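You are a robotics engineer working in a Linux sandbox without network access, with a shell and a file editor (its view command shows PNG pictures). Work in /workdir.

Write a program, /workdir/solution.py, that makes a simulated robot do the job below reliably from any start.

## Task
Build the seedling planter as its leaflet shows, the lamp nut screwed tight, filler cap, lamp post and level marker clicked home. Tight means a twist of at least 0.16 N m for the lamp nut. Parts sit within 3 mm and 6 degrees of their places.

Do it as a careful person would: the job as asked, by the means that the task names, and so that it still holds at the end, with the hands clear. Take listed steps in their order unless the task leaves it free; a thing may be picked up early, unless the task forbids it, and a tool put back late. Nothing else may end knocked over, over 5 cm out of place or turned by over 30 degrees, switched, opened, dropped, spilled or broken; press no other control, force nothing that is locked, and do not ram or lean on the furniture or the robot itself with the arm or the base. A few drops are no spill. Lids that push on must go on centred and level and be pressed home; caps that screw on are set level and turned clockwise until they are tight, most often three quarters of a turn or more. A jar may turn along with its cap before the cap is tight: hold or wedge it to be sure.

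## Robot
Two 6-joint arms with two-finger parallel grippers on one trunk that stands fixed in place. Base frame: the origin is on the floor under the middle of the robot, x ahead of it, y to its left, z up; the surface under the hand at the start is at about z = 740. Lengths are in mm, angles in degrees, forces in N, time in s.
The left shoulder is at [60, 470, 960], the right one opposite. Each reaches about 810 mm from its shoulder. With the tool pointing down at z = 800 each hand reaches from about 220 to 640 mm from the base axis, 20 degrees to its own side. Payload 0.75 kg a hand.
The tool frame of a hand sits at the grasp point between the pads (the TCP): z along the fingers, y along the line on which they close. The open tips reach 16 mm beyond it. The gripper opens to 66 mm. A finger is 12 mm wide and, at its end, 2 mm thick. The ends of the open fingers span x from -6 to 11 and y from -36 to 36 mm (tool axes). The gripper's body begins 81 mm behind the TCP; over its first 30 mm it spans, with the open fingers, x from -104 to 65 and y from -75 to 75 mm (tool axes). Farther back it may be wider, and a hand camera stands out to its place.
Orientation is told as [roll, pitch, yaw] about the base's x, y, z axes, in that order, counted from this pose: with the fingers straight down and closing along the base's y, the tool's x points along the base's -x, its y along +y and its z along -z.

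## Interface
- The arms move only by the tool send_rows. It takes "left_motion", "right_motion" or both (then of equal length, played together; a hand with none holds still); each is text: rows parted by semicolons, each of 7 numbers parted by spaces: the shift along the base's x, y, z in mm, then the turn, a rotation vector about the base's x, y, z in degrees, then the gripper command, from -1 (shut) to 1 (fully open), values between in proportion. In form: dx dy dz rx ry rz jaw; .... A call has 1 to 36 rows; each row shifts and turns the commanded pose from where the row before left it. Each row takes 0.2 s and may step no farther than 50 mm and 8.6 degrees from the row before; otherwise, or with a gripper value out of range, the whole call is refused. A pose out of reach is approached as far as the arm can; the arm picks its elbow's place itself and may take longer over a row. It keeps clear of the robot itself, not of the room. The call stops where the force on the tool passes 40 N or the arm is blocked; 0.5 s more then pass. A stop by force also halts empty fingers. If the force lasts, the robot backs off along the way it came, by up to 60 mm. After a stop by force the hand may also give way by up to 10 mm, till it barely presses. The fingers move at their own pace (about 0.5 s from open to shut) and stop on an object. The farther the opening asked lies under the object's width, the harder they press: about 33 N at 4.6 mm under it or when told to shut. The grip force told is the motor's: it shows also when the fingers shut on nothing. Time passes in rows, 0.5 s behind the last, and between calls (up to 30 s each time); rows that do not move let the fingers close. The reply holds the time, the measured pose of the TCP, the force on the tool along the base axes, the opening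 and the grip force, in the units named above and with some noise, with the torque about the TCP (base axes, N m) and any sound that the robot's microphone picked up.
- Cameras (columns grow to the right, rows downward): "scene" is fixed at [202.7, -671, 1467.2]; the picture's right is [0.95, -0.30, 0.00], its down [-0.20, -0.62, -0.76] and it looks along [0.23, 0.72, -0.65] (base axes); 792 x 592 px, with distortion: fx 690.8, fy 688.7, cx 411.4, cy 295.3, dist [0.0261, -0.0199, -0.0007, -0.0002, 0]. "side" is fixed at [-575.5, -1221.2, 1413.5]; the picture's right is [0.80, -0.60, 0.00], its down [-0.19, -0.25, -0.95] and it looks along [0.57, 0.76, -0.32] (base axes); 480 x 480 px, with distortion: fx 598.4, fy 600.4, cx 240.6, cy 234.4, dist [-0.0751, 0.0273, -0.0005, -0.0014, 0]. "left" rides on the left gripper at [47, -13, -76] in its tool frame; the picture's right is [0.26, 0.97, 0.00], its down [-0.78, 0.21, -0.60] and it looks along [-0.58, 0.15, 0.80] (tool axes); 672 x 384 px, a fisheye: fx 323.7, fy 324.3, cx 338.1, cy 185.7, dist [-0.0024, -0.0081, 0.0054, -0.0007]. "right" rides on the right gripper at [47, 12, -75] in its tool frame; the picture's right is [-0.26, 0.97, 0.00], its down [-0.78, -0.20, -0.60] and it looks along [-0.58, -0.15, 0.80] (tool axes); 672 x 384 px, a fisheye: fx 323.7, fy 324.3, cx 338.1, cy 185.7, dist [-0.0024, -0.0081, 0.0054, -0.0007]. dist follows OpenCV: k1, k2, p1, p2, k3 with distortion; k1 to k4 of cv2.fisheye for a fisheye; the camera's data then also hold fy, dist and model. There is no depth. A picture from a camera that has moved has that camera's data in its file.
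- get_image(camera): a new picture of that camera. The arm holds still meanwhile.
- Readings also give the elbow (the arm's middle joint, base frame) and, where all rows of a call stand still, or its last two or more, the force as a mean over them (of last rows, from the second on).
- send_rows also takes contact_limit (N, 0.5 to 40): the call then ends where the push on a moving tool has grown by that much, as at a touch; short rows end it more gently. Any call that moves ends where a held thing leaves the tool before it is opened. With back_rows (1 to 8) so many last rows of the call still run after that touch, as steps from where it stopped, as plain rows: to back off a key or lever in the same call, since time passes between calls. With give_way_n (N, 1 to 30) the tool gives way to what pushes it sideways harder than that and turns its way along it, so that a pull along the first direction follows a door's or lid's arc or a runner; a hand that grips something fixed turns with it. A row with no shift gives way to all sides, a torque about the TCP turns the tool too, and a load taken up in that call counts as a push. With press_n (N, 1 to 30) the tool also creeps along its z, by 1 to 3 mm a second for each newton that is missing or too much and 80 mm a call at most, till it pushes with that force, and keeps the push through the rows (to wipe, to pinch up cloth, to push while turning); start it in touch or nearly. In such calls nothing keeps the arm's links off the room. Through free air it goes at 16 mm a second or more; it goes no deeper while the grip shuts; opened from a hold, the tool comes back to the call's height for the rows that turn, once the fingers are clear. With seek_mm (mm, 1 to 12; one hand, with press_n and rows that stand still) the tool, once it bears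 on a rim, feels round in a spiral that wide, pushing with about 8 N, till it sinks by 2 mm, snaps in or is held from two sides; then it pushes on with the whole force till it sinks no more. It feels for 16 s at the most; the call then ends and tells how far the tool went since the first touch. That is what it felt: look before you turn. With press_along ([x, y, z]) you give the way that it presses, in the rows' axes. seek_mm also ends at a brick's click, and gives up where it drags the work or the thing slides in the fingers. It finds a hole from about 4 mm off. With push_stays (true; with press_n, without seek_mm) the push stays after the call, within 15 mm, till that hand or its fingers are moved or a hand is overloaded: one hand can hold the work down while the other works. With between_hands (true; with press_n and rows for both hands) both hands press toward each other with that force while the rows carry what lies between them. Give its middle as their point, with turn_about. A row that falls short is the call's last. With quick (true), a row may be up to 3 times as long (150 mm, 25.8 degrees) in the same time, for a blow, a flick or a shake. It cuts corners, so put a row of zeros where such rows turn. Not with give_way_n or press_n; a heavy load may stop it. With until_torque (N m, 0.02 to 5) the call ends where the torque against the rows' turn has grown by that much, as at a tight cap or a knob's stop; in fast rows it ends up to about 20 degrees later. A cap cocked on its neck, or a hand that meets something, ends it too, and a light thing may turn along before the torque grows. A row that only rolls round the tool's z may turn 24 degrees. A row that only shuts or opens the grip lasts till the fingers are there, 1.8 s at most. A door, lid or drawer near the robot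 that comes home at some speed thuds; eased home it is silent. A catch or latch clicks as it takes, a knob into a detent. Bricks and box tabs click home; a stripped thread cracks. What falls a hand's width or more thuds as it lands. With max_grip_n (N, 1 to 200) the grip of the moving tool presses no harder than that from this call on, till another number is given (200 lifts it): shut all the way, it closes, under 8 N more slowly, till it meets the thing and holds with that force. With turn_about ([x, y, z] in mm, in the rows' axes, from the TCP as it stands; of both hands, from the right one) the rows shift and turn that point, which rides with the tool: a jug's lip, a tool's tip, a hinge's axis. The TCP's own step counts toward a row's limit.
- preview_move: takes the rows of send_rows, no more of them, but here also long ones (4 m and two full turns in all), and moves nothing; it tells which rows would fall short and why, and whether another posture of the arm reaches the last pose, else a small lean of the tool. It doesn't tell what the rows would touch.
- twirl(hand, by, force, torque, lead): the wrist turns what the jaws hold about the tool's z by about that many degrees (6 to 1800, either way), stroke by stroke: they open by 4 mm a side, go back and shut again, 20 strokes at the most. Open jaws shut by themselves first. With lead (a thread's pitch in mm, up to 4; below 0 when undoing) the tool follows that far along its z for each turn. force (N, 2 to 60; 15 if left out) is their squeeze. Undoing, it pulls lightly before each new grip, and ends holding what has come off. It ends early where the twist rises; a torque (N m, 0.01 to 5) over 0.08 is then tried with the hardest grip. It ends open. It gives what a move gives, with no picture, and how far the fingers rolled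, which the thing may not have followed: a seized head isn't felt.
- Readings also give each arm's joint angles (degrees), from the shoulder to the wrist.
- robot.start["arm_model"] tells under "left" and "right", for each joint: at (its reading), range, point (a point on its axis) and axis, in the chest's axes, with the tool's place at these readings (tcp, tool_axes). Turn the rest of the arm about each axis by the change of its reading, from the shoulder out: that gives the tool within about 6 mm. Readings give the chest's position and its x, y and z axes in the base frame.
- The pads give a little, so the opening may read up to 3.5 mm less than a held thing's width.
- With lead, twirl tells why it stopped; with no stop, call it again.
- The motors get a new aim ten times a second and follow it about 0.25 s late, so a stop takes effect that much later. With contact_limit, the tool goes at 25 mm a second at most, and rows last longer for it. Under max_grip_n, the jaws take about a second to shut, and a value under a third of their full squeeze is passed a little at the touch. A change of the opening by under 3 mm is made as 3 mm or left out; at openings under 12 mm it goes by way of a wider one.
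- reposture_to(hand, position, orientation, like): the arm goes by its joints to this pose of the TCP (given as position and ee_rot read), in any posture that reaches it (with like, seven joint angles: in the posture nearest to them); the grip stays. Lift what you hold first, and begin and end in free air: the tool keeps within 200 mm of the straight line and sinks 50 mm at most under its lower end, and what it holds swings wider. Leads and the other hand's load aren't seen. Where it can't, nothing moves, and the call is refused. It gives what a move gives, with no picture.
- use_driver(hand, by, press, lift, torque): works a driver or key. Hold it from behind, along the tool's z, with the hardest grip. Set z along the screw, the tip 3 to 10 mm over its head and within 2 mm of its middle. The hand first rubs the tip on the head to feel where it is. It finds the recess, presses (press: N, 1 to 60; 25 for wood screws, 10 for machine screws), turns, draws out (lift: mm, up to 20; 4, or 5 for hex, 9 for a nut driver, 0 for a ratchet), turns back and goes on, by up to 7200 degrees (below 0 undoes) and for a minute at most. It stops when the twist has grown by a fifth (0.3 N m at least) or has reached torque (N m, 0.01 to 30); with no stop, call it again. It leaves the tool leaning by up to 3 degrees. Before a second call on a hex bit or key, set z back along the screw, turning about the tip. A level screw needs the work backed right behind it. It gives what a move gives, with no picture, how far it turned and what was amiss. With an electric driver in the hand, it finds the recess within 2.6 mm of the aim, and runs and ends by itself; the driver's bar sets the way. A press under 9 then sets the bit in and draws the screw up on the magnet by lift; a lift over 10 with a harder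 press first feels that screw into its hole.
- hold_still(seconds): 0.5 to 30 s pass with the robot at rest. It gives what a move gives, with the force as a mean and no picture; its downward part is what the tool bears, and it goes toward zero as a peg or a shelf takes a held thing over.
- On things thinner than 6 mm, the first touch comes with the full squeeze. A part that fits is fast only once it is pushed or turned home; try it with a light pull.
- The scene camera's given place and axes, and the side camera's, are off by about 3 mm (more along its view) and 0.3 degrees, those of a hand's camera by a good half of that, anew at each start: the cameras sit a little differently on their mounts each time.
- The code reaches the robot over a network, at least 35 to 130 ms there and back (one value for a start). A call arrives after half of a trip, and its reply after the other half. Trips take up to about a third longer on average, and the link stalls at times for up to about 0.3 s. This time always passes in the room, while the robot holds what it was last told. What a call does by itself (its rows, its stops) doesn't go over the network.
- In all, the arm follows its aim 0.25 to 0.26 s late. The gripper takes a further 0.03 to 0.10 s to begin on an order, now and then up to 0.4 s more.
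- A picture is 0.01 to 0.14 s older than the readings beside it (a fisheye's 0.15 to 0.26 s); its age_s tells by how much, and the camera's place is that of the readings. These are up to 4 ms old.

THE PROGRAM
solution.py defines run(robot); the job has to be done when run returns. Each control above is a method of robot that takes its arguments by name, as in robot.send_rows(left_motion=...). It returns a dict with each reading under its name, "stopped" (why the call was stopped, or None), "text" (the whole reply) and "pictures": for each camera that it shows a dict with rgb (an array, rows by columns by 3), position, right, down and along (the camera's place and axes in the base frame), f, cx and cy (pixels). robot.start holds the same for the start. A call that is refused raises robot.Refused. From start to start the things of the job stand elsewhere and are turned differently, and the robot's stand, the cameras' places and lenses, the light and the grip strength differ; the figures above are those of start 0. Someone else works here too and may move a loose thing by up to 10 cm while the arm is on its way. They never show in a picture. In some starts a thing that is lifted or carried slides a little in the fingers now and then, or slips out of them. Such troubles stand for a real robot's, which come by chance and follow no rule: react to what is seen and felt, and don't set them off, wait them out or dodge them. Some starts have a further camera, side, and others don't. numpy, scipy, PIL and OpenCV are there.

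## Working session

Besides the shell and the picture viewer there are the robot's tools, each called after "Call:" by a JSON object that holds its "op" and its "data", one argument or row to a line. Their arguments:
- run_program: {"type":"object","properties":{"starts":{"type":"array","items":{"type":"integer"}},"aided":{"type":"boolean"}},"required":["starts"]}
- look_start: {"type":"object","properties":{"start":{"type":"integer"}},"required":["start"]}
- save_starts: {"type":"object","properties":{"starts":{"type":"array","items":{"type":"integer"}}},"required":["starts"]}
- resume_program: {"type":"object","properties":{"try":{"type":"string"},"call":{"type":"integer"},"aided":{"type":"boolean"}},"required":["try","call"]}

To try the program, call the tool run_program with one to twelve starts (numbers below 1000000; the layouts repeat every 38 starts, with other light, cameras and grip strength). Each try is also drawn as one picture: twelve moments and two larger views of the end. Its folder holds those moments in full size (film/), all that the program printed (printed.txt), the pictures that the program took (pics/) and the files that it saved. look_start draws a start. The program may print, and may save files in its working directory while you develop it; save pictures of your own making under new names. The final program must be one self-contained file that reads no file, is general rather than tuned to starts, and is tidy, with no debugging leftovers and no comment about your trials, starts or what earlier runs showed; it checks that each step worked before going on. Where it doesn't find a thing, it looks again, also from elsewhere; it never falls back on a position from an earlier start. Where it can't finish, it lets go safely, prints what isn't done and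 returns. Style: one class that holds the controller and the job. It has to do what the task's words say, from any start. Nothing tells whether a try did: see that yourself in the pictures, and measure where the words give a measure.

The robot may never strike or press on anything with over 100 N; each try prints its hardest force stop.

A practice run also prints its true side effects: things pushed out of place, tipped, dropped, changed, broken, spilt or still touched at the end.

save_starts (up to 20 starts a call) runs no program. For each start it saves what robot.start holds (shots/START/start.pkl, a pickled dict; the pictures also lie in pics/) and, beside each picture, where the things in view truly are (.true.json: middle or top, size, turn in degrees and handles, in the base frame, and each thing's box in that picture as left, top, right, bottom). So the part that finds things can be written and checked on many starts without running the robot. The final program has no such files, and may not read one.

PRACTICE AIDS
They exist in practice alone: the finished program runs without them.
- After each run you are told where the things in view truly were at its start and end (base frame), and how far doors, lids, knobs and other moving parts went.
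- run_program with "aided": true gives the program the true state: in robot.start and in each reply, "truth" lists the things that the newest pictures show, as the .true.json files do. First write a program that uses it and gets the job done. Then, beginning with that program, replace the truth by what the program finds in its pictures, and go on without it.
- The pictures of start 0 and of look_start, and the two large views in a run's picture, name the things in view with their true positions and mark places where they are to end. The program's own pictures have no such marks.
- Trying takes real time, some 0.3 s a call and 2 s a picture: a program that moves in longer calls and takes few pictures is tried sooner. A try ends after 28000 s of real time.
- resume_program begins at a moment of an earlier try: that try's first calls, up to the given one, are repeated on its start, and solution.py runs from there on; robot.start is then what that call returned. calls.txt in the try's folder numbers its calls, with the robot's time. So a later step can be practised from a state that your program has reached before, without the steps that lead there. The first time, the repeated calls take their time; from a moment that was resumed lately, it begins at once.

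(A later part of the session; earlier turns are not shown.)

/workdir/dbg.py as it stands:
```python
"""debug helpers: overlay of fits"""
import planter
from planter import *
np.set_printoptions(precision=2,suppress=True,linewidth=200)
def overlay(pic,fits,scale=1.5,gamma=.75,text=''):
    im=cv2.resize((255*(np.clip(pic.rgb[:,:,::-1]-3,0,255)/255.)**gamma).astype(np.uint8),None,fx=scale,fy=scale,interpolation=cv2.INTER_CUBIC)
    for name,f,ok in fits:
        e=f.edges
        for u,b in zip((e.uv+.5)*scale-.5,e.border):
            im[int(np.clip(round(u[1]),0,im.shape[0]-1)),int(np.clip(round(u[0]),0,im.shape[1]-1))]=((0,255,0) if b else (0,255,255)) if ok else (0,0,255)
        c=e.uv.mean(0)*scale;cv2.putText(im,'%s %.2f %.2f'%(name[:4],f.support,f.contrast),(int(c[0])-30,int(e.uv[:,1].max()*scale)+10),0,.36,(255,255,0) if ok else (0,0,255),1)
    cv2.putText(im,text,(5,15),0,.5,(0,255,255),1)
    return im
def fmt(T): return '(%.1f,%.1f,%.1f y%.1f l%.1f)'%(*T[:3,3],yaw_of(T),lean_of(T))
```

```bash
cd /workdir && cat src/4_*.py
```

```text
class Trouble(Exception):
    """A step did not work."""


class Builder:
    """The controller and the job."""

    def __init__(self, robot):
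        self.robot = robot
        self.x, self.P = np.zeros(0), np.zeros((0, 0))
        self.hands = [self.new_hand(name) for name in MOUNTS]
        self.things = [self.new_thing(name, kind) for name, kind in KINDS.items() for _ in range(kind.count)]
        self.fixtures = list(SURROUNDINGS)
        self.floor, self.snaps = 960, 0
        self.read(robot.start)
        for hand in self.hands:
            self.reckon_aim(hand)
            hand.looked = hand.q

    def new_hand(self, name):
        """An arm's state. Its errors are: joint offsets, their sag under weight, the base's shift, and a local rest."""
        start = self.robot.start
        points = np.add(start['arm_model'][name]['point'], start['chest position'])
        errors = np.r_[np.array([0.5, 1, 1, 1.5, 3, 2.5]) * DEGREE, np.array([0, 0.06, 0.06, 0.3, 0.3, 0]) * DEGREE,
                       7, 5, 4, LOCAL_ERROR]
        return Bag(name=name, shoulder=np.r_[points[0, :2], points[1, 2]], slot=self.new_states(errors),
                   mount=MOUNTS[name], tables=[], opening=66.0, held=None, out=True, stopped=None, side=np.zeros(6),
                   lag=np.r_[-300 * COMPLIANCE, FRICTION, np.zeros(13)],
                   lag_doubt=np.diag(np.r_[120 * COMPLIANCE, 0.3 * FRICTION, LOCAL_LAG, np.zeros(7)] ** 2))

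    def new_thing(self, name, kind):
        """A thing's state. It is at base in its parent's frame; on the table it has no parent, and one of its rests."""
        return Bag(name=name, kind=kind, model=kind.model, slot=self.new_states(np.zeros(6)), parent=None, base=None,
                   rest=STANDING, rests=[STANDING], known=False, seen=False, done=False)

    def all(self, name):
        return [thing for thing in self.things if thing.name == name]

    def the(self, name):
        return self.all(name)[0]

    # ------------------------------------------------------------ driving

    def read(self, reply):
        self.snaps += 'snap' in (reply.get('heard') or '')
        for hand in self.hands:
            R = Rotation.from_euler('xyz', reply[hand.name + '_ee_rot'], degrees=True).as_matrix() * [-1, 1, -1]
            hand.q = backward(hand.shoulder, frame(reply[hand.name + '_position'], R))
            hand.gap = reply[hand.name + '_finger_gap']
            hand.twist = -R[:, 2] @ reply[hand.name + '_ft_torque']

    def lag_terms(self, hand, q, side):
        """What the joints trail their aims by, term by term: the arm's weight, friction, a local rest, and the load."""
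        tool, points, axes = forward(hand.shoulder, q)
        load = COMPLIANCE * torques(points, axes, tool[:3, 3], UP)
        return np.c_[np.diag(weight_on_joints(hand.shoulder, q)), np.diag(side), np.eye(6), load, np.zeros((6, 6))]

    def aim_for(self, hand, q, side):
        return q + self.lag_terms(hand, q, side) @ hand.lag

    def reckon_aim(self, hand):
        """Takes the commanded pose from the readings, as is needed whenever the robot itself has set it."""
        hand.aim = forward(hand.shoulder, self.aim_for(hand, hand.q, np.zeros(6)))[0]
        hand.lag_doubt[19:] = hand.lag_doubt[:, 19:] = 0
        hand.lag_doubt[19:, 19:] = np.diag(np.repeat([7, 0.8 * DEGREE], 3) ** 2)

    def note_load(self, hand, weight):
        hand.lag[18] = weight
        hand.lag_doubt[18] = hand.lag_doubt[:, 18] = 0
        hand.lag_doubt[18, 18] = (weight / 2) ** 2

    def learn_lag(self, hand, moved, way):
        """Refines the lag's terms, and the commanded pose, by where the moved joints have come to rest."""
        kept = np.ones(25)
        kept[12:18] = math.exp(-way / 0.3 - 0.02)
        hand.lag *= kept
        hand.lag_doubt *= np.outer(kept, kept)
        hand.lag_doubt[6:18, 6:18] += np.diag(np.r_[0.06 * FRICTION, LOCAL_LAG] ** 2) * (1 - kept[12] ** 2)
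        tool, points, axes = forward(hand.shoulder, hand.q)
        by_pose = np.linalg.inv(np.c_[np.cross(axes, tool[:3, 3] - points), axes @ tool[:3, :3]].T)[moved]
        H = np.c_[self.lag_terms(hand, hand.q, hand.side)[moved, :19], -by_pose]
        noise = by_pose @ np.diag(np.repeat([0.2, 0.15 * DEGREE], 3) ** 2) @ by_pose.T + np.eye(len(H)) * (0.02 * DEGREE) ** 2
        gain = hand.lag_doubt @ H.T @ np.linalg.inv(H @ hand.lag_doubt @ H.T + noise)
        hand.lag += gain @ (backward(hand.shoulder, hand.aim) - self.aim_for(hand, hand.q, hand.side))[moved]
        hand.lag_doubt -= gain @ H @ hand.lag_doubt
        hand.aim = frame(hand.lag[19:22]) @ hand.aim @ frame(R=turn(hand.lag[22:]))
        hand.lag[19:] = 0

    def send(self, hand, aims, row_turn=8.5, **options):
        """Sends the commanded pose through these joint angles. Returns whether all rows ran."""
        rows = []
        for aim in aims:
            goal = forward(hand.shoulder, aim)[0]
            step = np.r_[goal[:3, 3] - hand.aim[:3, 3], hand.aim[:3, :3] @ difference(hand.aim, goal)[3:] / DEGREE]
            n = int(max(norm(step[:3]) / 49, norm(step[3:]) / row_turn)) + 1
            rows += [' '.join('%.4f' % v for v in (*step / n, hand.opening / 33 - 1))] * n
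            hand.aim = goal
        for i in range(0, len(rows), 36):
            reply = self.robot.send_rows(**{hand.name + '_motion': ';'.join(rows[i:i + 36])}, **options)
            self.read(reply)
            hand.stopped = reply['stopped']
            whole = not reply['stopped'] and 'out of reach' not in reply['text']
            if not whole:
                self.reckon_aim(hand)
            self.check_hold(hand)
            if not whole:
                return False
        return True

    def check_hold(self, hand):
        if hand.held and hand.gap < 2:
            thing, hand.held = hand.held, None
            self.note_load(hand, 0)
            self.lose(thing)
            raise Trouble('the %s slipped out' % thing.name)

    def drive(self, hand, path, free=True):
        """Moves along a path of joint angles, a row each, with each joint's aim ahead of it by its lag."""
        start, at, aims = hand.q, hand.q, []
        for q in path:
            moves = abs(q - at) > 0.025 * DEGREE
            side = np.where(moves, np.sign(q - at), hand.side)
            if not aims and (side != hand.side).any():
                aims.append(self.aim_for(hand, at, side))
            hand.side, at = side, np.where(moves, q, at)
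            aims.append(self.aim_for(hand, at, side))
        whole = self.send(hand, aims + aims[-1:])
        if free and hand.stopped:
            raise Trouble('the %s hand has met something' % hand.name)
        if whole and free and (at != start).any():
            self.learn_lag(hand, at != start, norm(at - start))
        return whole

    def glide(self, hand, goal, step=12.0, free=True):
        """Moves the tool straight to a true pose, step mm a row, and slower at the end."""
        start = self.pose(hand)
        way = difference(start, goal)
        n = int(max(norm(way[:3]), 150 * norm(way[3:])) / step) + 1
        shares = np.r_[np.arange(1, n) / n, 1 - 0.3 / n, 1] if n > 1 else [1]
        return self.drive(hand, [self.joints(hand, start @ nudge(way * share)) for share in shares], free)

    def settle(self, hand, goal, point, tolerance):
        """Brings the tool to a true pose until its point is within tolerance, sideways, of where it should be."""
        for _ in range(4):
            here = self.pose(hand)
            miss = apply(goal, point) - apply(here, point)
            if norm(miss * [1, 1, 0.3]) < tolerance and norm(difference(here, goal)[3:]) < (0.3 + tolerance) * DEGREE:
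                break
            self.glide(hand, goal)

    def roll(self, hand, angle, **options):
        """Rolls the tool to that angle of its last joint; the other joints are aimed at the middle of their friction."""
        if hand.side[:5].any():
            hand.side = np.zeros(6)
            self.send(hand, [self.aim_for(hand, hand.q, hand.side)])
        aim = backward(hand.shoulder, hand.aim)
        aims = np.linspace(aim, np.r_[aim[:5], angle], int(abs(angle - aim[5]) / (20 * DEGREE)) + 2)
        self.send(hand, [*aims[1:], aims[-1]], 24, **options)

    def grip(self, hand, opening):
        hand.opening = opening
        self.send(hand, [backward(hand.shoulder, hand.aim)] * 3)

    # ------------------------------------------------------------ where things are

    def new_states(self, spreads):
        n = len(self.x)
        self.x, self.P = np.r_[self.x, 0 * spreads], block_diag(self.P, np.diag(spreads ** 2))
        return slice(n, len(self.x))

    def locate(self, node):
        """The true pose of a hand or thing, and how the filter's states nudge it in the base frame."""
        if node is None:
            return np.eye(4), np.zeros((6, len(self.x)))
        x = self.x[node.slot]
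        if hasattr(node, 'shoulder'):
            sag = weight_on_joints(node.shoulder, node.q)
            T, points, axes = forward(node.shoulder + x[12:15], node.q + x[:6] + sag * x[6:12])
            T, twists = T @ nudge(x[15:]), np.c_[np.cross(points, axes), axes].T
            J = np.zeros((6, len(self.x)))
            J[:, node.slot] = np.c_[twists, twists * sag, np.eye(6, 3), adjoint(T)]
        else:
            T, J = self.locate(node.parent)
            T = T @ node.base @ nudge(x)
            J[:, node.slot] += adjoint(T)
        return T, J

    def pose(self, node):
        return self.locate(node)[0]

    def joints(self, hand, tool):
        """The readings at which the tool truly has this pose."""
        x = self.x[hand.slot]
        q = backward(hand.shoulder + x[12:15], tool @ inverse(nudge(x[15:]))) - x[:6]
        return q - weight_on_joints(hand.shoulder, q) * x[6:12]

    def put(self, thing, parent, base, spreads, rest=STANDING):
        """Notes that a thing is at base in its parent's frame, to within spreads (mm, degrees)."""
        thing.parent, thing.base, thing.rest, thing.known = parent, base, rest, True
        self.x[thing.slot] = self.P[thing.slot] = self.P[:, thing.slot] = 0
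        self.loosen(thing, spreads)

    def put_on_table(self, thing, pose, rest, shift, yaw):
        """Notes that a thing rests on the table below pose, to within a shift and a yaw."""
        place = pose @ inverse(rest)
        turns = thing.kind.fold < 24 or lean_of(rest) > 1
        self.put(thing, None, upright(*place[:2, 3], yaw=yaw_of(place)) @ rest, [shift, shift, 0.3, 0.1, 0.1, yaw * turns], rest)

    def lose(self, thing):
        """Notes that a thing has gone from where it was put, and may have fallen over."""
        self.put_on_table(thing, self.pose(thing), STANDING, 20, 0)
        thing.known, thing.rests = False, [STANDING, *thing.kind.fallen]

    def loosen(self, thing, spreads):
        """Adds doubt to a thing's pose: in its upright axes, but for a held thing in the tool's, about the pinch."""
        about = inverse(thing.base) @ frame(PINCH) if hasattr(thing.parent, 'shoulder') else inverse(thing.rest)
        A = adjoint(about) * np.array(spreads) * [1, 1, 1, DEGREE, DEGREE, DEGREE]
        self.P[thing.slot, thing.slot] += A @ A.T

    def relative(self, hand, thing):
        """A thing's pose in a hand camera's frame, and how the filter's states nudge it."""
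        (tool, by_hand), (T, by_thing) = self.locate(hand), self.locate(thing)
        return inverse(tool @ hand.mount) @ T, adjoint(inverse(T)) @ (by_thing - by_hand)

    def absorb(self, hand, thing, found):
        """Updates the filter with a fit."""
        centred = adjoint(frame(thing.model.middle))
        floor = centred @ np.diag(FIT_ERROR ** 2) @ centred.T
        prior = self.x
        for _ in range(3):
            pose, J = self.relative(hand, thing)
            gain = self.P @ J.T @ np.linalg.inv(np.eye(6) + found.weights @ (J @ self.P @ J.T + floor))
            self.x = prior + gain @ (found.pull + found.weights @ (difference(pose, found.pose) + J @ (self.x - prior)))
        self.P = self.P - gain @ found.weights @ J @ self.P
        self.P = (self.P + self.P.T) / 2

    # ------------------------------------------------------------ looking

    def photograph(self, hand):
        data = self.robot.get_image(camera=hand.name)['pictures'][hand.name]
        pic = picture(data, hand.mount, hand.gap)
        usual = np.median(hand.tables, 0) if hand.tables else np.array([4.8, -0.32, 0.03])
        table = table_colour(pic, usual, 0.05 if hand.tables else 0.22)
        if table is not None:
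            hand.tables.append(table)
            usual = np.r_[table[0], np.median(hand.tables, 0)[1:]]
        develop(pic, usual)
        return pic

    def match(self, pic, hand, thing):
        """Fits a thing's model to a picture, from where the filter expects it."""
        pose, J = self.relative(hand, thing)
        middle = apply(pose, thing.model.middle)
        if norm(middle) > 520 + thing.model.size or middle[2] < -thing.model.size:
            return None
        others = []
        for other in self.things:
            if other.known and other is not thing:
                place = self.relative(hand, other)[0]
                there = apply(place, other.model.middle)
                if norm(unit(there) - unit(middle)) < other.model.size / norm(there) + thing.model.size / norm(middle):
                    others.append((other.model, place))
        return fit(pic, thing.model, pose, J @ self.P @ J.T, others)

    def follow_fitted(self, pic, hand, thing):
        """Fits a held or seated thing where it should be, or else wherever it may have slid or tipped."""
        held = thing is hand.held
        if held:
            self.loosen(thing, [0.6, 0.2, 0.6, 0.3, 0.8, 0.3])
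        best = self.match(pic, hand, thing), thing.base, self.P.copy()
        base, to_beat = thing.base, best[0].score + 0.15 if best[0] else 0
        self.loosen(thing, [4, 0.5, 5, 1, 8, 1] if held else [3, 3, 5, 6, 6, 3 * (thing.kind.fold < 24)])
        for swing in (0, 20, -20, 40, -40)[:5 if held else 1]:
            if to_beat > thing.kind.sure + (0.25 if swing == 0 else 0):
                break
            thing.base = frame(PINCH, turn((0, swing * DEGREE, 0))) @ frame(-PINCH) @ base
            found = self.match(pic, hand, thing)
            if found and found.score > max(0.9 * thing.kind.sure, to_beat) and found.count > 15:
                best, to_beat = (found, thing.base, self.P), found.score + 0.1
        found, thing.base, self.P = best
        if found and found.score > 0.15 + 0.3 * thing.kind.sure:
            self.absorb(hand, thing, found)
            thing.seen = True

    def follow_lying(self, pic, hand, thing, wanted):
        """Fits a thing on the table; one that ought to show well and doesn't is no longer known."""
        self.loosen(thing, [0.3, 0.3, 0.02, 0.01, 0.01, 0.1])
        found = self.match(pic, hand, thing)
        if found is None:
            return
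        plain_view = found.share > 0.8 and not wanted
        if found.score > (thing.kind.sure - 0.15 if plain_view else 0.25 + 0.35 * thing.kind.sure):
            self.absorb(hand, thing, found)
            thing.seen = True
        elif found.score < 0.5 * thing.kind.sure and found.share > 0.5 and norm(found.pose[:3, 3]) < 380:
            thing.known = False

    def look(self, hand, *wanted):
        """Takes a picture, follows the wanted things and those on the table, and seeks the missing ones.

        Returns whether all wanted things were seen.
        """
        pic = self.photograph(hand)
        local = slice(hand.slot.stop - 6, hand.slot.stop)
        kept = math.exp(-norm(hand.q - hand.looked) / 0.5 - 0.02)
        hand.looked = hand.q
        self.x[local] *= kept
        self.P[local] *= kept
        self.P[:, local] *= kept
        self.P[local, local] += np.diag(LOCAL_ERROR ** 2) * (1 - kept ** 2)
        for thing in self.things:
            thing.seen = False
        for thing in wanted:
            if thing.parent:
                self.follow_fitted(pic, hand, thing)
            elif thing.known:
                self.follow_lying(pic, hand, thing, True)
        for thing in self.things:
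            if thing.known and not thing.parent and all(thing is not other for other in wanted):
                self.follow_lying(pic, hand, thing, False)
        for thing in self.things:
            if not thing.known:
                self.discover(pic, hand, thing)
        return all(thing.seen for thing in wanted)

    def discover(self, pic, hand, thing):
        """Seeks a thing among the pixels that no known thing explains."""
        covered = np.zeros(pic.free.shape, np.uint8)
        for other in self.things:
            if other.known:
                uv = project(pic, apply(self.relative(hand, other)[0], other.model.P)).astype(np.int32)
                for part in np.unique(other.model.part):
                    cv2.fillConvexPoly(covered, cv2.convexHull(uv[other.model.part == part]), 1)
        unknown = pic.free & (cv2.dilate(covered, np.ones((5, 5), np.uint8)) == 0)
        last, best = thing.base, None
        for rest in thing.rests:
            fold = 1 if lean_of(rest) > 1 else thing.kind.fold
            yaws = [0] if fold == 24 else np.arange(0, 360 / fold, 12 if thing.model.size > 60 else 22.5)
            rests = [upright(0, 0, yaw=yaw) @ rest for yaw in yaws]
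            for guess in guesses(pic, self.pose(hand) @ hand.mount, thing.model, rests, unknown):
                self.put_on_table(thing, guess, rest, 8, 8)
                found = self.match(pic, hand, thing)
                if found and found.score > (best[0] if best else thing.kind.sure) and found.share > 0.6 and found.count > 20:
                    best = found.score, guess, rest, found
        thing.known, thing.base = False, last
        if best:
            self.put_on_table(thing, best[1], best[2], 20, 15)
            self.absorb(hand, thing, best[3])
            thing.seen = True
```

```bash
cd /workdir && cat src/5_*.py; cat devrun.py; cat v/dry.py
```

```text
    # ------------------------------------------------------------ planning

    def obstacles(self, *but):
        """The models of all that stands about, with the inverses of their poses and their middles."""
        placed_models = [(t.model, self.pose(t)) for t in self.things if t.base is not None and all(t is not b for b in but)]
        return [(model, inverse(T), apply(T, model.middle)) for model, T in placed_models + self.fixtures]

    def clearance(self, balls, obstacles):
        """The least distance from these balls (base frame) to the obstacles, up to 30 mm."""
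        P, radius, least = balls[:, :3], balls[:, 3], 30.0
        for model, to_model, middle in obstacles:
            near = norm(P - middle) - radius < model.size + least
            if near.any():
                least = min(least, (distance(model.parts, apply(to_model, P[near])) - radius[near]).min())
        return least

    def room(self, hand, tool, balls, obstacles):
        """How clear of the table and the obstacles the forearm and these balls (tool's frame) are."""
        points = forward(hand.shoulder, backward(hand.shoulder, tool))[1]
        balls = np.vstack([np.c_[apply(tool, balls[:, :3]), balls[:, 3]],
                           np.c_[np.linspace(points[2], points[3], 7), np.full(7, 45)]])
        return min(self.clearance(balls, obstacles), (balls[:, 2] - balls[:, 3]).min() - TABLE)

    def strain(self, hand, *tools):
        """A cost for how near to its limits the arm is at these poses of the tool."""
        worst = 0
        for tool in tools:
            q = backward(hand.shoulder + self.x[hand.slot][12:15], tool) - self.x[hand.slot][:6]
            if (q < LIMITS[0]).any() or (q > LIMITS[1]).any():
                return np.inf
            q = q / DEGREE
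            worst = max(worst, (max(-42 - q[2], 0) / 18) ** 2 + (max(32 - q[4], 0) / 15) ** 2 + (q[3] / 70) ** 2
                        + (max(abs(q[5]) - 150, 0) / 25) ** 2 + (max(q[1] - 58, 0) / 10) ** 2)
        return worst

    def grip_room(self, hand, tool, width, picking, obstacles):
        """How clear the hand is where it picks up or lets go a thing of that width, and on its way from there."""
        opening = min(width + (PICK_SPARE if picking else PLACE_SPARE), 66)
        balls = hand_balls(opening)
        balls[:, 3] -= 6 * (balls[:, 2] > 0)
        least = self.room(hand, tool, balls, obstacles)
        if least >= 1:
            least = min(least, self.room(hand, backed(tool, HOVER / 2), balls, obstacles),
                        self.room(hand, backed(tool, HOVER), hand_balls(66 if picking else opening), obstacles))
        return least

    def plan(self, thing, start, goal, how, ignored=None):
        """The best way to carry a thing from start to goal: its cost, the hand, the grasp and the thing's spin at the goal."""
        obstacles, turns, options = self.obstacles(thing, ignored), np.arange(0, 360, 360 // thing.kind.fold), []
        for hand, (rank, (point, yaws, width)), tilt in itertools.product(self.hands, enumerate(thing.kind.grips), how.tilts):
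            picks, places = {}, {}
            for yaw in yaws:
                tool = start @ grasp(point, yaw, tilt, how.pinch)
                picks[yaw] = self.strain(hand, tool, backed(tool, HOVER), lifted(tool, 40)) + awkwardness(tool) / 3
            for yaw in np.unique(np.add.outer(yaws, turns) % 360):
                tool = goal @ grasp(point, yaw, tilt, how.pinch)
                places[yaw] = self.strain(hand, tool, lifted(tool, how.entry + 16)) + awkwardness(tool)
            for yaw, spin in itertools.product(yaws, turns):
                cost = picks[yaw] + places[(yaw + spin) % 360] + rank
                if cost < np.inf:
                    options.append((cost + abs(wrap(yaw_of(goal) + spin - yaw_of(start))) / 600,
                                    hand, point, width, tilt, yaw, spin))
        best, rooms = Bag(cost=np.inf), {}
        for cost, hand, point, width, tilt, yaw, spin in sorted(options, key=lambda option: option[0]):
            if cost > best.cost:
                break
            for picking, pose, angle in ((True, start, yaw), (False, lifted(goal, thing.kind.drop), (yaw + spin) % 360)):
                key = picking, hand.name, point, width, tilt, angle
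                if key not in rooms:
                    rooms[key] = self.grip_room(hand, pose @ grasp(point, angle, tilt, how.pinch), width, picking, obstacles)
                cost += np.inf if rooms[key] < 1 else (max(8 - rooms[key], 0) / 4) ** 2
            if cost < best.cost:
                best = Bag(cost=cost, hand=hand, grasp=grasp(point, yaw, tilt, how.pinch), spin=upright(0, 0, 0, spin),
                           width=width)
        return best

    def free_seats(self, thing, kept_clear=()):
        """Poses on the table, well apart from each other and from all else, for a thing to be set down at; the near first."""
        start, obstacles, given = self.pose(thing), self.obstacles(thing) + list(kept_clear), []
        turns = range(0, 360, 45) if thing.model.size > 60 else [0]
        for spot in sorted(PARKING_SPOTS, key=lambda spot: norm(spot - start[:2, 3]) + spot[0]):
            if all(norm(spot - other) > 45 for other in given):
                for seat in (upright(*spot, yaw=yaw_of(start) + angle) @ thing.kind.parked for angle in turns):
                    if self.clearance(points_of(thing.model, seat, 10), obstacles) >= 30:
                        given.append(spot)
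                        yield seat

    def raised(self, hand, tool, height):
        """The tool's pose lifted to at least that height, and drawn in as far as the arm's reach asks."""
        tool = lifted(tool, max(height - tool[2, 3], 0))
        inward = unit((hand.shoulder - tool[:3, 3]) * [1, 1, 0])
        for _ in range(40):
            if backward(hand.shoulder, tool)[2] > -58 * DEGREE or height == 0:
                break
            tool = frame(6 * inward) @ tool
        return tool

    def travel(self, hand, goal):
        """Takes the tool to a true pose, no higher than is needed to pass over what stands between."""
        for other in self.hands:
            if other is not hand and other.out:
                self.rest(other)
        hand.out = True
        start, obstacles = self.pose(hand), self.obstacles(hand.held)
        balls = hand_balls(max(hand.opening, hand.gap))
        if hand.held:
            balls = np.vstack([balls, points_of(hand.held.model, inverse(start) @ self.pose(hand.held))])
        ends = [self.room(hand, tool, balls, obstacles) for tool in (start, goal)]
        offset = self.joints(hand, goal) - backward(hand.shoulder, goal)
        best = None
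        for height in [0, *np.arange(min(start[2, 3], goal[2, 3]) + 25, 1130, 25)]:
            over = [self.raised(hand, tool, height) for tool in (start, goal)]
            path = [backward(hand.shoulder, tool) for tool in straight(start, over[0])]
            across = [backward(hand.shoulder, tool) for tool in over]
            path += list(np.linspace(*across, int(abs(across[1] - across[0]) @ [35, 35, 25, 10, 12, 8]) + 2))
            path += [backward(hand.shoulder, tool) for tool in straight(over[1], goal)]
            if np.min(np.array(path)[:, 4]) < 8 * DEGREE:
                continue
            spare = np.inf
            for q in path:
                tool = forward(hand.shoulder, q)[0]
                need = min(16, *(room - 1 + 0.1 * norm(tool[:3, 3] - end[:3, 3]) for room, end in zip(ends, (start, goal))))
                spare = min(spare, self.room(hand, tool, balls, obstacles) - need)
                if best and spare < best[0]:
                    break
            if best is None or spare > best[0]:
                best = spare, path
            if spare >= 0:
                break
        if best is None or best[0] < -10:
            raise Trouble('no free way for the %s hand' % hand.name)
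        path = np.array(best[1])
        path += np.linspace(hand.q - path[0], offset, len(path))
        self.drive(hand, paced(hand.shoulder, path))

    def rest(self, hand):
        """Takes a hand out of the other's way."""
        others_out = [other.out for other in self.hands]
        for other in self.hands:
            other.out = False
        self.travel(hand, frame(hand.shoulder * [1, 0.9, 0] + [230, 0, 990]) @ pointing(0, 0))
        for other, out in zip(self.hands, others_out):
            other.out = out and other is not hand

    def view(self, hand, point, distance=300, avoid=()):
        """Takes a hand to where its camera sees a point well, from another side than the directions in avoid."""
        obstacles, balls, here, options = self.obstacles(hand.held), hand_balls(66), hand.q, []
        for yaw, tilt, far in itertools.product(range(-180, 180, 20), (-15, 0, 15, 30), (1, 1.2, 1.45)):
            tool = pointing(yaw, tilt)
            sight = tool[:3, :3] @ unit(np.array([-0.42 if hand.held is None else -0.25, 0, 1]))
            tool[:3, 3] = point - far * distance * sight - tool[:3, :3] @ hand.mount[:3, 3]
            cost = self.strain(hand, tool)
            if cost < np.inf:
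                cost += 4 * (far - 1) + norm(backward(hand.shoulder, tool) - here) / 2 + (tilt / 40) ** 2
                options.append((cost + sum(4 * math.exp(-(norm(sight - s) / 0.35) ** 2) for s in avoid), tool, sight))
        for _, tool, sight in sorted(options, key=lambda option: option[0]):
            if self.room(hand, tool, balls, obstacles) > 25 + 40 * bool(hand.held) and tool[2, 3] > self.floor:
                self.travel(hand, tool)
                return sight
        return None

"""dev wrapper: logs, overlays, checkpoints"""
import sys,os,json,pickle,time,traceback,importlib
sys.path.insert(0,'/workdir')
from dbg import *
class Rob:
    def __init__(s,robot,n=0): s.r=robot;s.start=robot.start;s.n=n;s.log=[];s.last=robot.start;s.Refused=robot.Refused;s.truth=robot.start.get('truth')
    def __getattr__(s,name):
        f=getattr(s.r,name)
        def g(**kw):
            t=time.time();r=f(**kw);s.n+=1
            if 'time_s' in r: s.last=r
            if r.get('truth'): s.truth=r['truth']
            s.log.append(dict(n=s.n,name=name,kw=kw,r={k:v for k,v in r.items() if k!='pictures'},dt=time.time()-t,pic={c:{k:v for k,v in p.items() if k!='rgb'} for c,p in r.get('pictures',{}).items()}))
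            extra=[l for l in r.get('text','').split('\n') if l and not l.startswith(('time_s','left_','right_','chest','stops so far','stopped in row')) and 'joints allow' not in l] if name!='get_image' else []
            if r.get('stopped') or extra: print('   #%d'%s.n,name,'STOP' if r.get('stopped') else '',r.get('stopped') or '',extra)
            return r
        return g
class Dev(Builder):
    verbose=1
    def say(s,*a): print('#%d'%s.robot.n,*a,flush=True)
    def photograph(s,h): s.pic=super().photograph(h);s.fits=[];return s.pic
    def match(s,pic,h,t):
        f=super().match(pic,h,t)
        if f: s.fits.append([t.name,f,False]);f.t=t
        return f
    def absorb(s,h,t,f):
        for e in s.fits:
            if e[1] is f: e[2]=True
        super().absorb(h,t,f)
    def look(s,h,*w,**k):
        was={id(t):s.pose(t) for t in w if t.base is not None};known=[t.known for t in s.things]
        ok=super().look(h,*w,**k);os.makedirs('ov',exist_ok=True)
        fits=[e for e in s.fits if e[2] or e[1].support>.45 or e[0] in [t.name for t in w]]
        cv2.imwrite('ov/%03d.jpg'%s.robot.n,overlay(s.pic,fits,text=str(s.robot.n)),[cv2.IMWRITE_JPEG_QUALITY,92])
        q={}
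        for n,f,o in s.fits:
            if o or id(f.t) not in q: q[id(f.t)]='%.2f/%.2f/%d'%(f.support,f.contrast,f.count)
        s.say(' look',h.name[0],' '.join('%s%s[%s] d=%s'%('' if t.seen else '!',t.name,q.get(id(t),''),(difference(was[id(t)],s.pose(t))/[1,1,1,DEGREE,DEGREE,DEGREE]).round(1) if id(t) in was and t.base is not None else '') for t in w),
              *[('+' if t.known else 'LOST ')+t.name for t,k in zip(s.things,known) if k!=t.known])
        pickle.dump(dict(h=h.name,state=s.state()),open('ov/%03d.pkl'%s.robot.n,'wb')) if s.verbose>1 else 0
        return ok
    def drive(s,h,path,free=True,**k):
        q0=h.q;r=super().drive(h,path,free,**k)
        if s.verbose>1:
            e=forward(h.shoulder,h.q)[0][:3,3]-forward(h.shoulder,path[-1])[0][:3,3]
            s.say('   drive',h.name[0],len(path),'mv',((path[-1]-q0)/DEGREE).round(1),'err',((h.q-path[-1])/DEGREE).round(2),'tcp',e.round(1),'' if free else 'C F%s gap %s'%(s.F,h.gap))
        return r
    def grip(s,h,o): super().grip(h,o);s.say(' grip',o,'gap',h.gap,'F',s.robot.last[h.name+'_grip_force'])
    def pick(s,t,w):
        T=s.pose(t)@w.grasp;s.say('PICK',t.name,fmt(s.pose(t)),w.hand.name,'cost %.1f tilt %.0f'%(w.cost,180-lean_of(T)),(s.joints(w.hand,T)/DEGREE).round(0));return super().pick(t,w)
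    def miss(s,t,p,seat):
        m=super().miss(t,p,seat);s.say(' miss',t.name,(m/[1,1,1,DEGREE,DEGREE,DEGREE]).round(1));return m
    def send(s,h,aims,**k):
        r=super().send(h,aims,**k);s.F=s.robot.last[h.name+'_contact_force'];s.Tq=s.robot.last[h.name+'_ft_torque']
        if s.verbose>2 or getattr(s,'pushing',0): s.say('   send',h.name[0],fmt(s.pose(h.held or h)),'F',s.F,'T',s.Tq,'gap',h.gap)
        return r
    def push(s,*a): s.pushing=1;r=super().push(*a);s.pushing=0;return r
    def state(s): return {k:v for k,v in s.__dict__.items() if k not in('robot','pic','fits')}
    def checkpoint(s,tag):
        pickle.dump(dict(n=s.robot.n,tag=tag,state=s.state()),open('ck_%03d.pkl'%s.robot.n,'wb'));s.say('CHECKPOINT',tag,'t=%.0f'%s.robot.last['time_s'],'real %.0f'%(time.time()-T0))
    def show(s):
        print('; '.join(t.name+fmt(s.pose(t)) for t in s.things if t.base is not None))
        for h in s.hands: x=s.x[h.slot];print(h.name,'off',x[:6]/DEGREE,'sag',x[6:12]/DEGREE,'shift',x[12:15],'lag',(h.lag[:12]/DEGREE).round(2))
T0=time.time()
def begin(robot,ck=None,cls=Dev):
    if ck is None: return cls(Rob(robot))
    c=pickle.load(open(ck,'rb'));b=cls.__new__(cls);b.__dict__.update(c['state']);b.robot=Rob(robot,c.get('n') or int(os.path.basename(ck)[-7:-4]))
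    b.__dict__.setdefault('snaps',0)
    for t in b.things:
        if t.model is t.kind.model: t.model=KINDS[t.name].model
        elif t.name=='post': t.model=BARE_POST
        t.kind=KINDS[t.name]
    return b
def guard(b,f):
    try: f()
    except Exception: traceback.print_exc(file=sys.stdout)
    finally:
        b.checkpoint('end');pickle.dump(b.robot.log,open('log.pkl','wb'))
"""kinematic dry run: dry.py [-v] layouts..."""
import sys;sys.path.insert(0,'/workdir')
from dbg import *
import pickle,time,traceback
PO=pickle.load(open('/workdir/v/poses.pkl','rb'))
LEAF={0:(724,150),1:(724,70),2:(730,40),3:(741,68),6:(722,30),10:(720,-5),13:(717,42),14:(712,-35),15:(730,-15),17:(741,38),18:(731,55),22:(726,38),30:(718,-22),33:(730,55)}
def layout(k):
    P=dict(PO[k]);P['post']=[upright(686,-296 if k else -194)]
    if 'nut' in P and P['nut'][0][1,3]>0: del P['nut']
    for n in('cap','nut'):
        j=k
        while n not in P:
            j=(j+1)%38;c=PO[j].get(n)
            if c and c[0][1,3]<200 and min(distance(KINDS[m].model.parts,apply(inverse(T),c[0][:3,3]+[0,0,9])[None])[0] for m in P for T in P[m])>45: P[n]=c
    return P
class R:
    def __init__(s,st): s.start=st
class Dry(Builder):
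    def __init__(s,k,v):
        super().__init__(R(pickle.load(open('/workdir/shots/%d/start.pkl'%k,'rb'))));s.v=v;s.t=0;s.pics=0;s.notes=[];s.worst=99;s.parks=0
        for n,Ts in layout(k).items():
            for t,T in zip(s.all(n),Ts): s.put(t,None,T,[0]*6)
        s.floor=0;tr=s.pose(s.the('trough'));s.fixtures.append((LEAFLET.model,upright(*LEAF.get(k,(tr[0,3]+140,tr[1,3])))@LEAFLET_SLOPE))
        for h,o in zip(s.hands,(2.5,2.5)): s.x[h.slot.start+4]=o*DEGREE
    def survey(s): pass
    def find_all(s): pass
    def send(s,h,aims,*a,**k): s.t+=.2*len(aims)+.6;return True
    def roll(s,h,a,**k): s.t+=.2*abs(a-h.q[5])/.35+1;s.turned=getattr(s,'turned',0)+max(a-h.q[5],0);h.q=np.r_[h.q[:5],a];h.twist=.35*(s.turned>38)
    def drive(s,h,path,free=True,**k):
        s.t+=.2*len(path)+1;h.q=np.array(path[-1])
        if min(q[4] for q in path)<6*DEGREE or max(abs(q[5]) for q in path)>178*DEGREE: s.notes.append('LIMIT')
        return True
    def bear(s,h,st): return super().bear(h,[(p,0*f,r) for p,f,r in st])
    def grip(s,h,o): h.opening=o;h.gap=max(o,getattr(s,'w',0)-1);s.t+=1.2
    def look(s,h,*w,**k):
        s.pics+=1
        for t in w:
            t.seen=True
            if t.name=='nut' and t.done: t.base=frame((0,0,178))
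        return True
    def push(s,h,*a): s.t+=3;s.snaps=1
    def insist(s,f,*a): return f(*a)
    def set_down(s,h,*a): s.notes[-1]+='P';return super().set_down(h,*a)
    def pick(s,t,w):
        s.w=w.width;T=s.pose(t)@w.grasp;tilt=(180-lean_of(w.grasp))*np.sign(-w.grasp[2,0])
        if s.v: print('PICK',t.name,fmt(s.pose(t)),w.hand.name,'cost %.1f tilt %.0f'%(w.cost,tilt),(s.joints(w.hand,T)/DEGREE).round(0))
        s.notes.append('%s%s%.0f/%.0f'%(t.name[:3],w.hand.name[0].upper(),w.cost,tilt));return super().pick(t,w)
    def let_go(s,h,o):
        if s.v and h.held: print('   drop',fmt(s.pose(h.held)),(h.q/DEGREE).round(0))
        return super().let_go(h,o)
    def job(s):
        s.fetch_trough()
        for n,fs in FITTINGS.items():
            for how in fs: s.fit_in(n,how)
        s.tighten();s.withdraw()
def one(a):
    k,v=a;b=Dry(k,v);t=time.time()
    try: b.job()
    except Exception as e:
        b.notes.append('\n   FAIL '+(repr(e) if isinstance(e,Trouble) and not v else traceback.format_exc()))
    return '%d t=%d pics=%d cpu=%.0f %s'%(k,b.t,b.pics,time.time()-t,' '.join(n for n in b.notes if v or not n.endswith(('0/0','0/10','0/-10'))))
if __name__=='__main__':
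    v='-v' in sys.argv;ks=[int(a) for a in sys.argv[1:] if a!='-v'] or range(38)
    import multiprocessing as mp
    for r in (map if v else mp.Pool(2).imap)(one,[(k,v) for k in ks]): print(r,flush=True)
```

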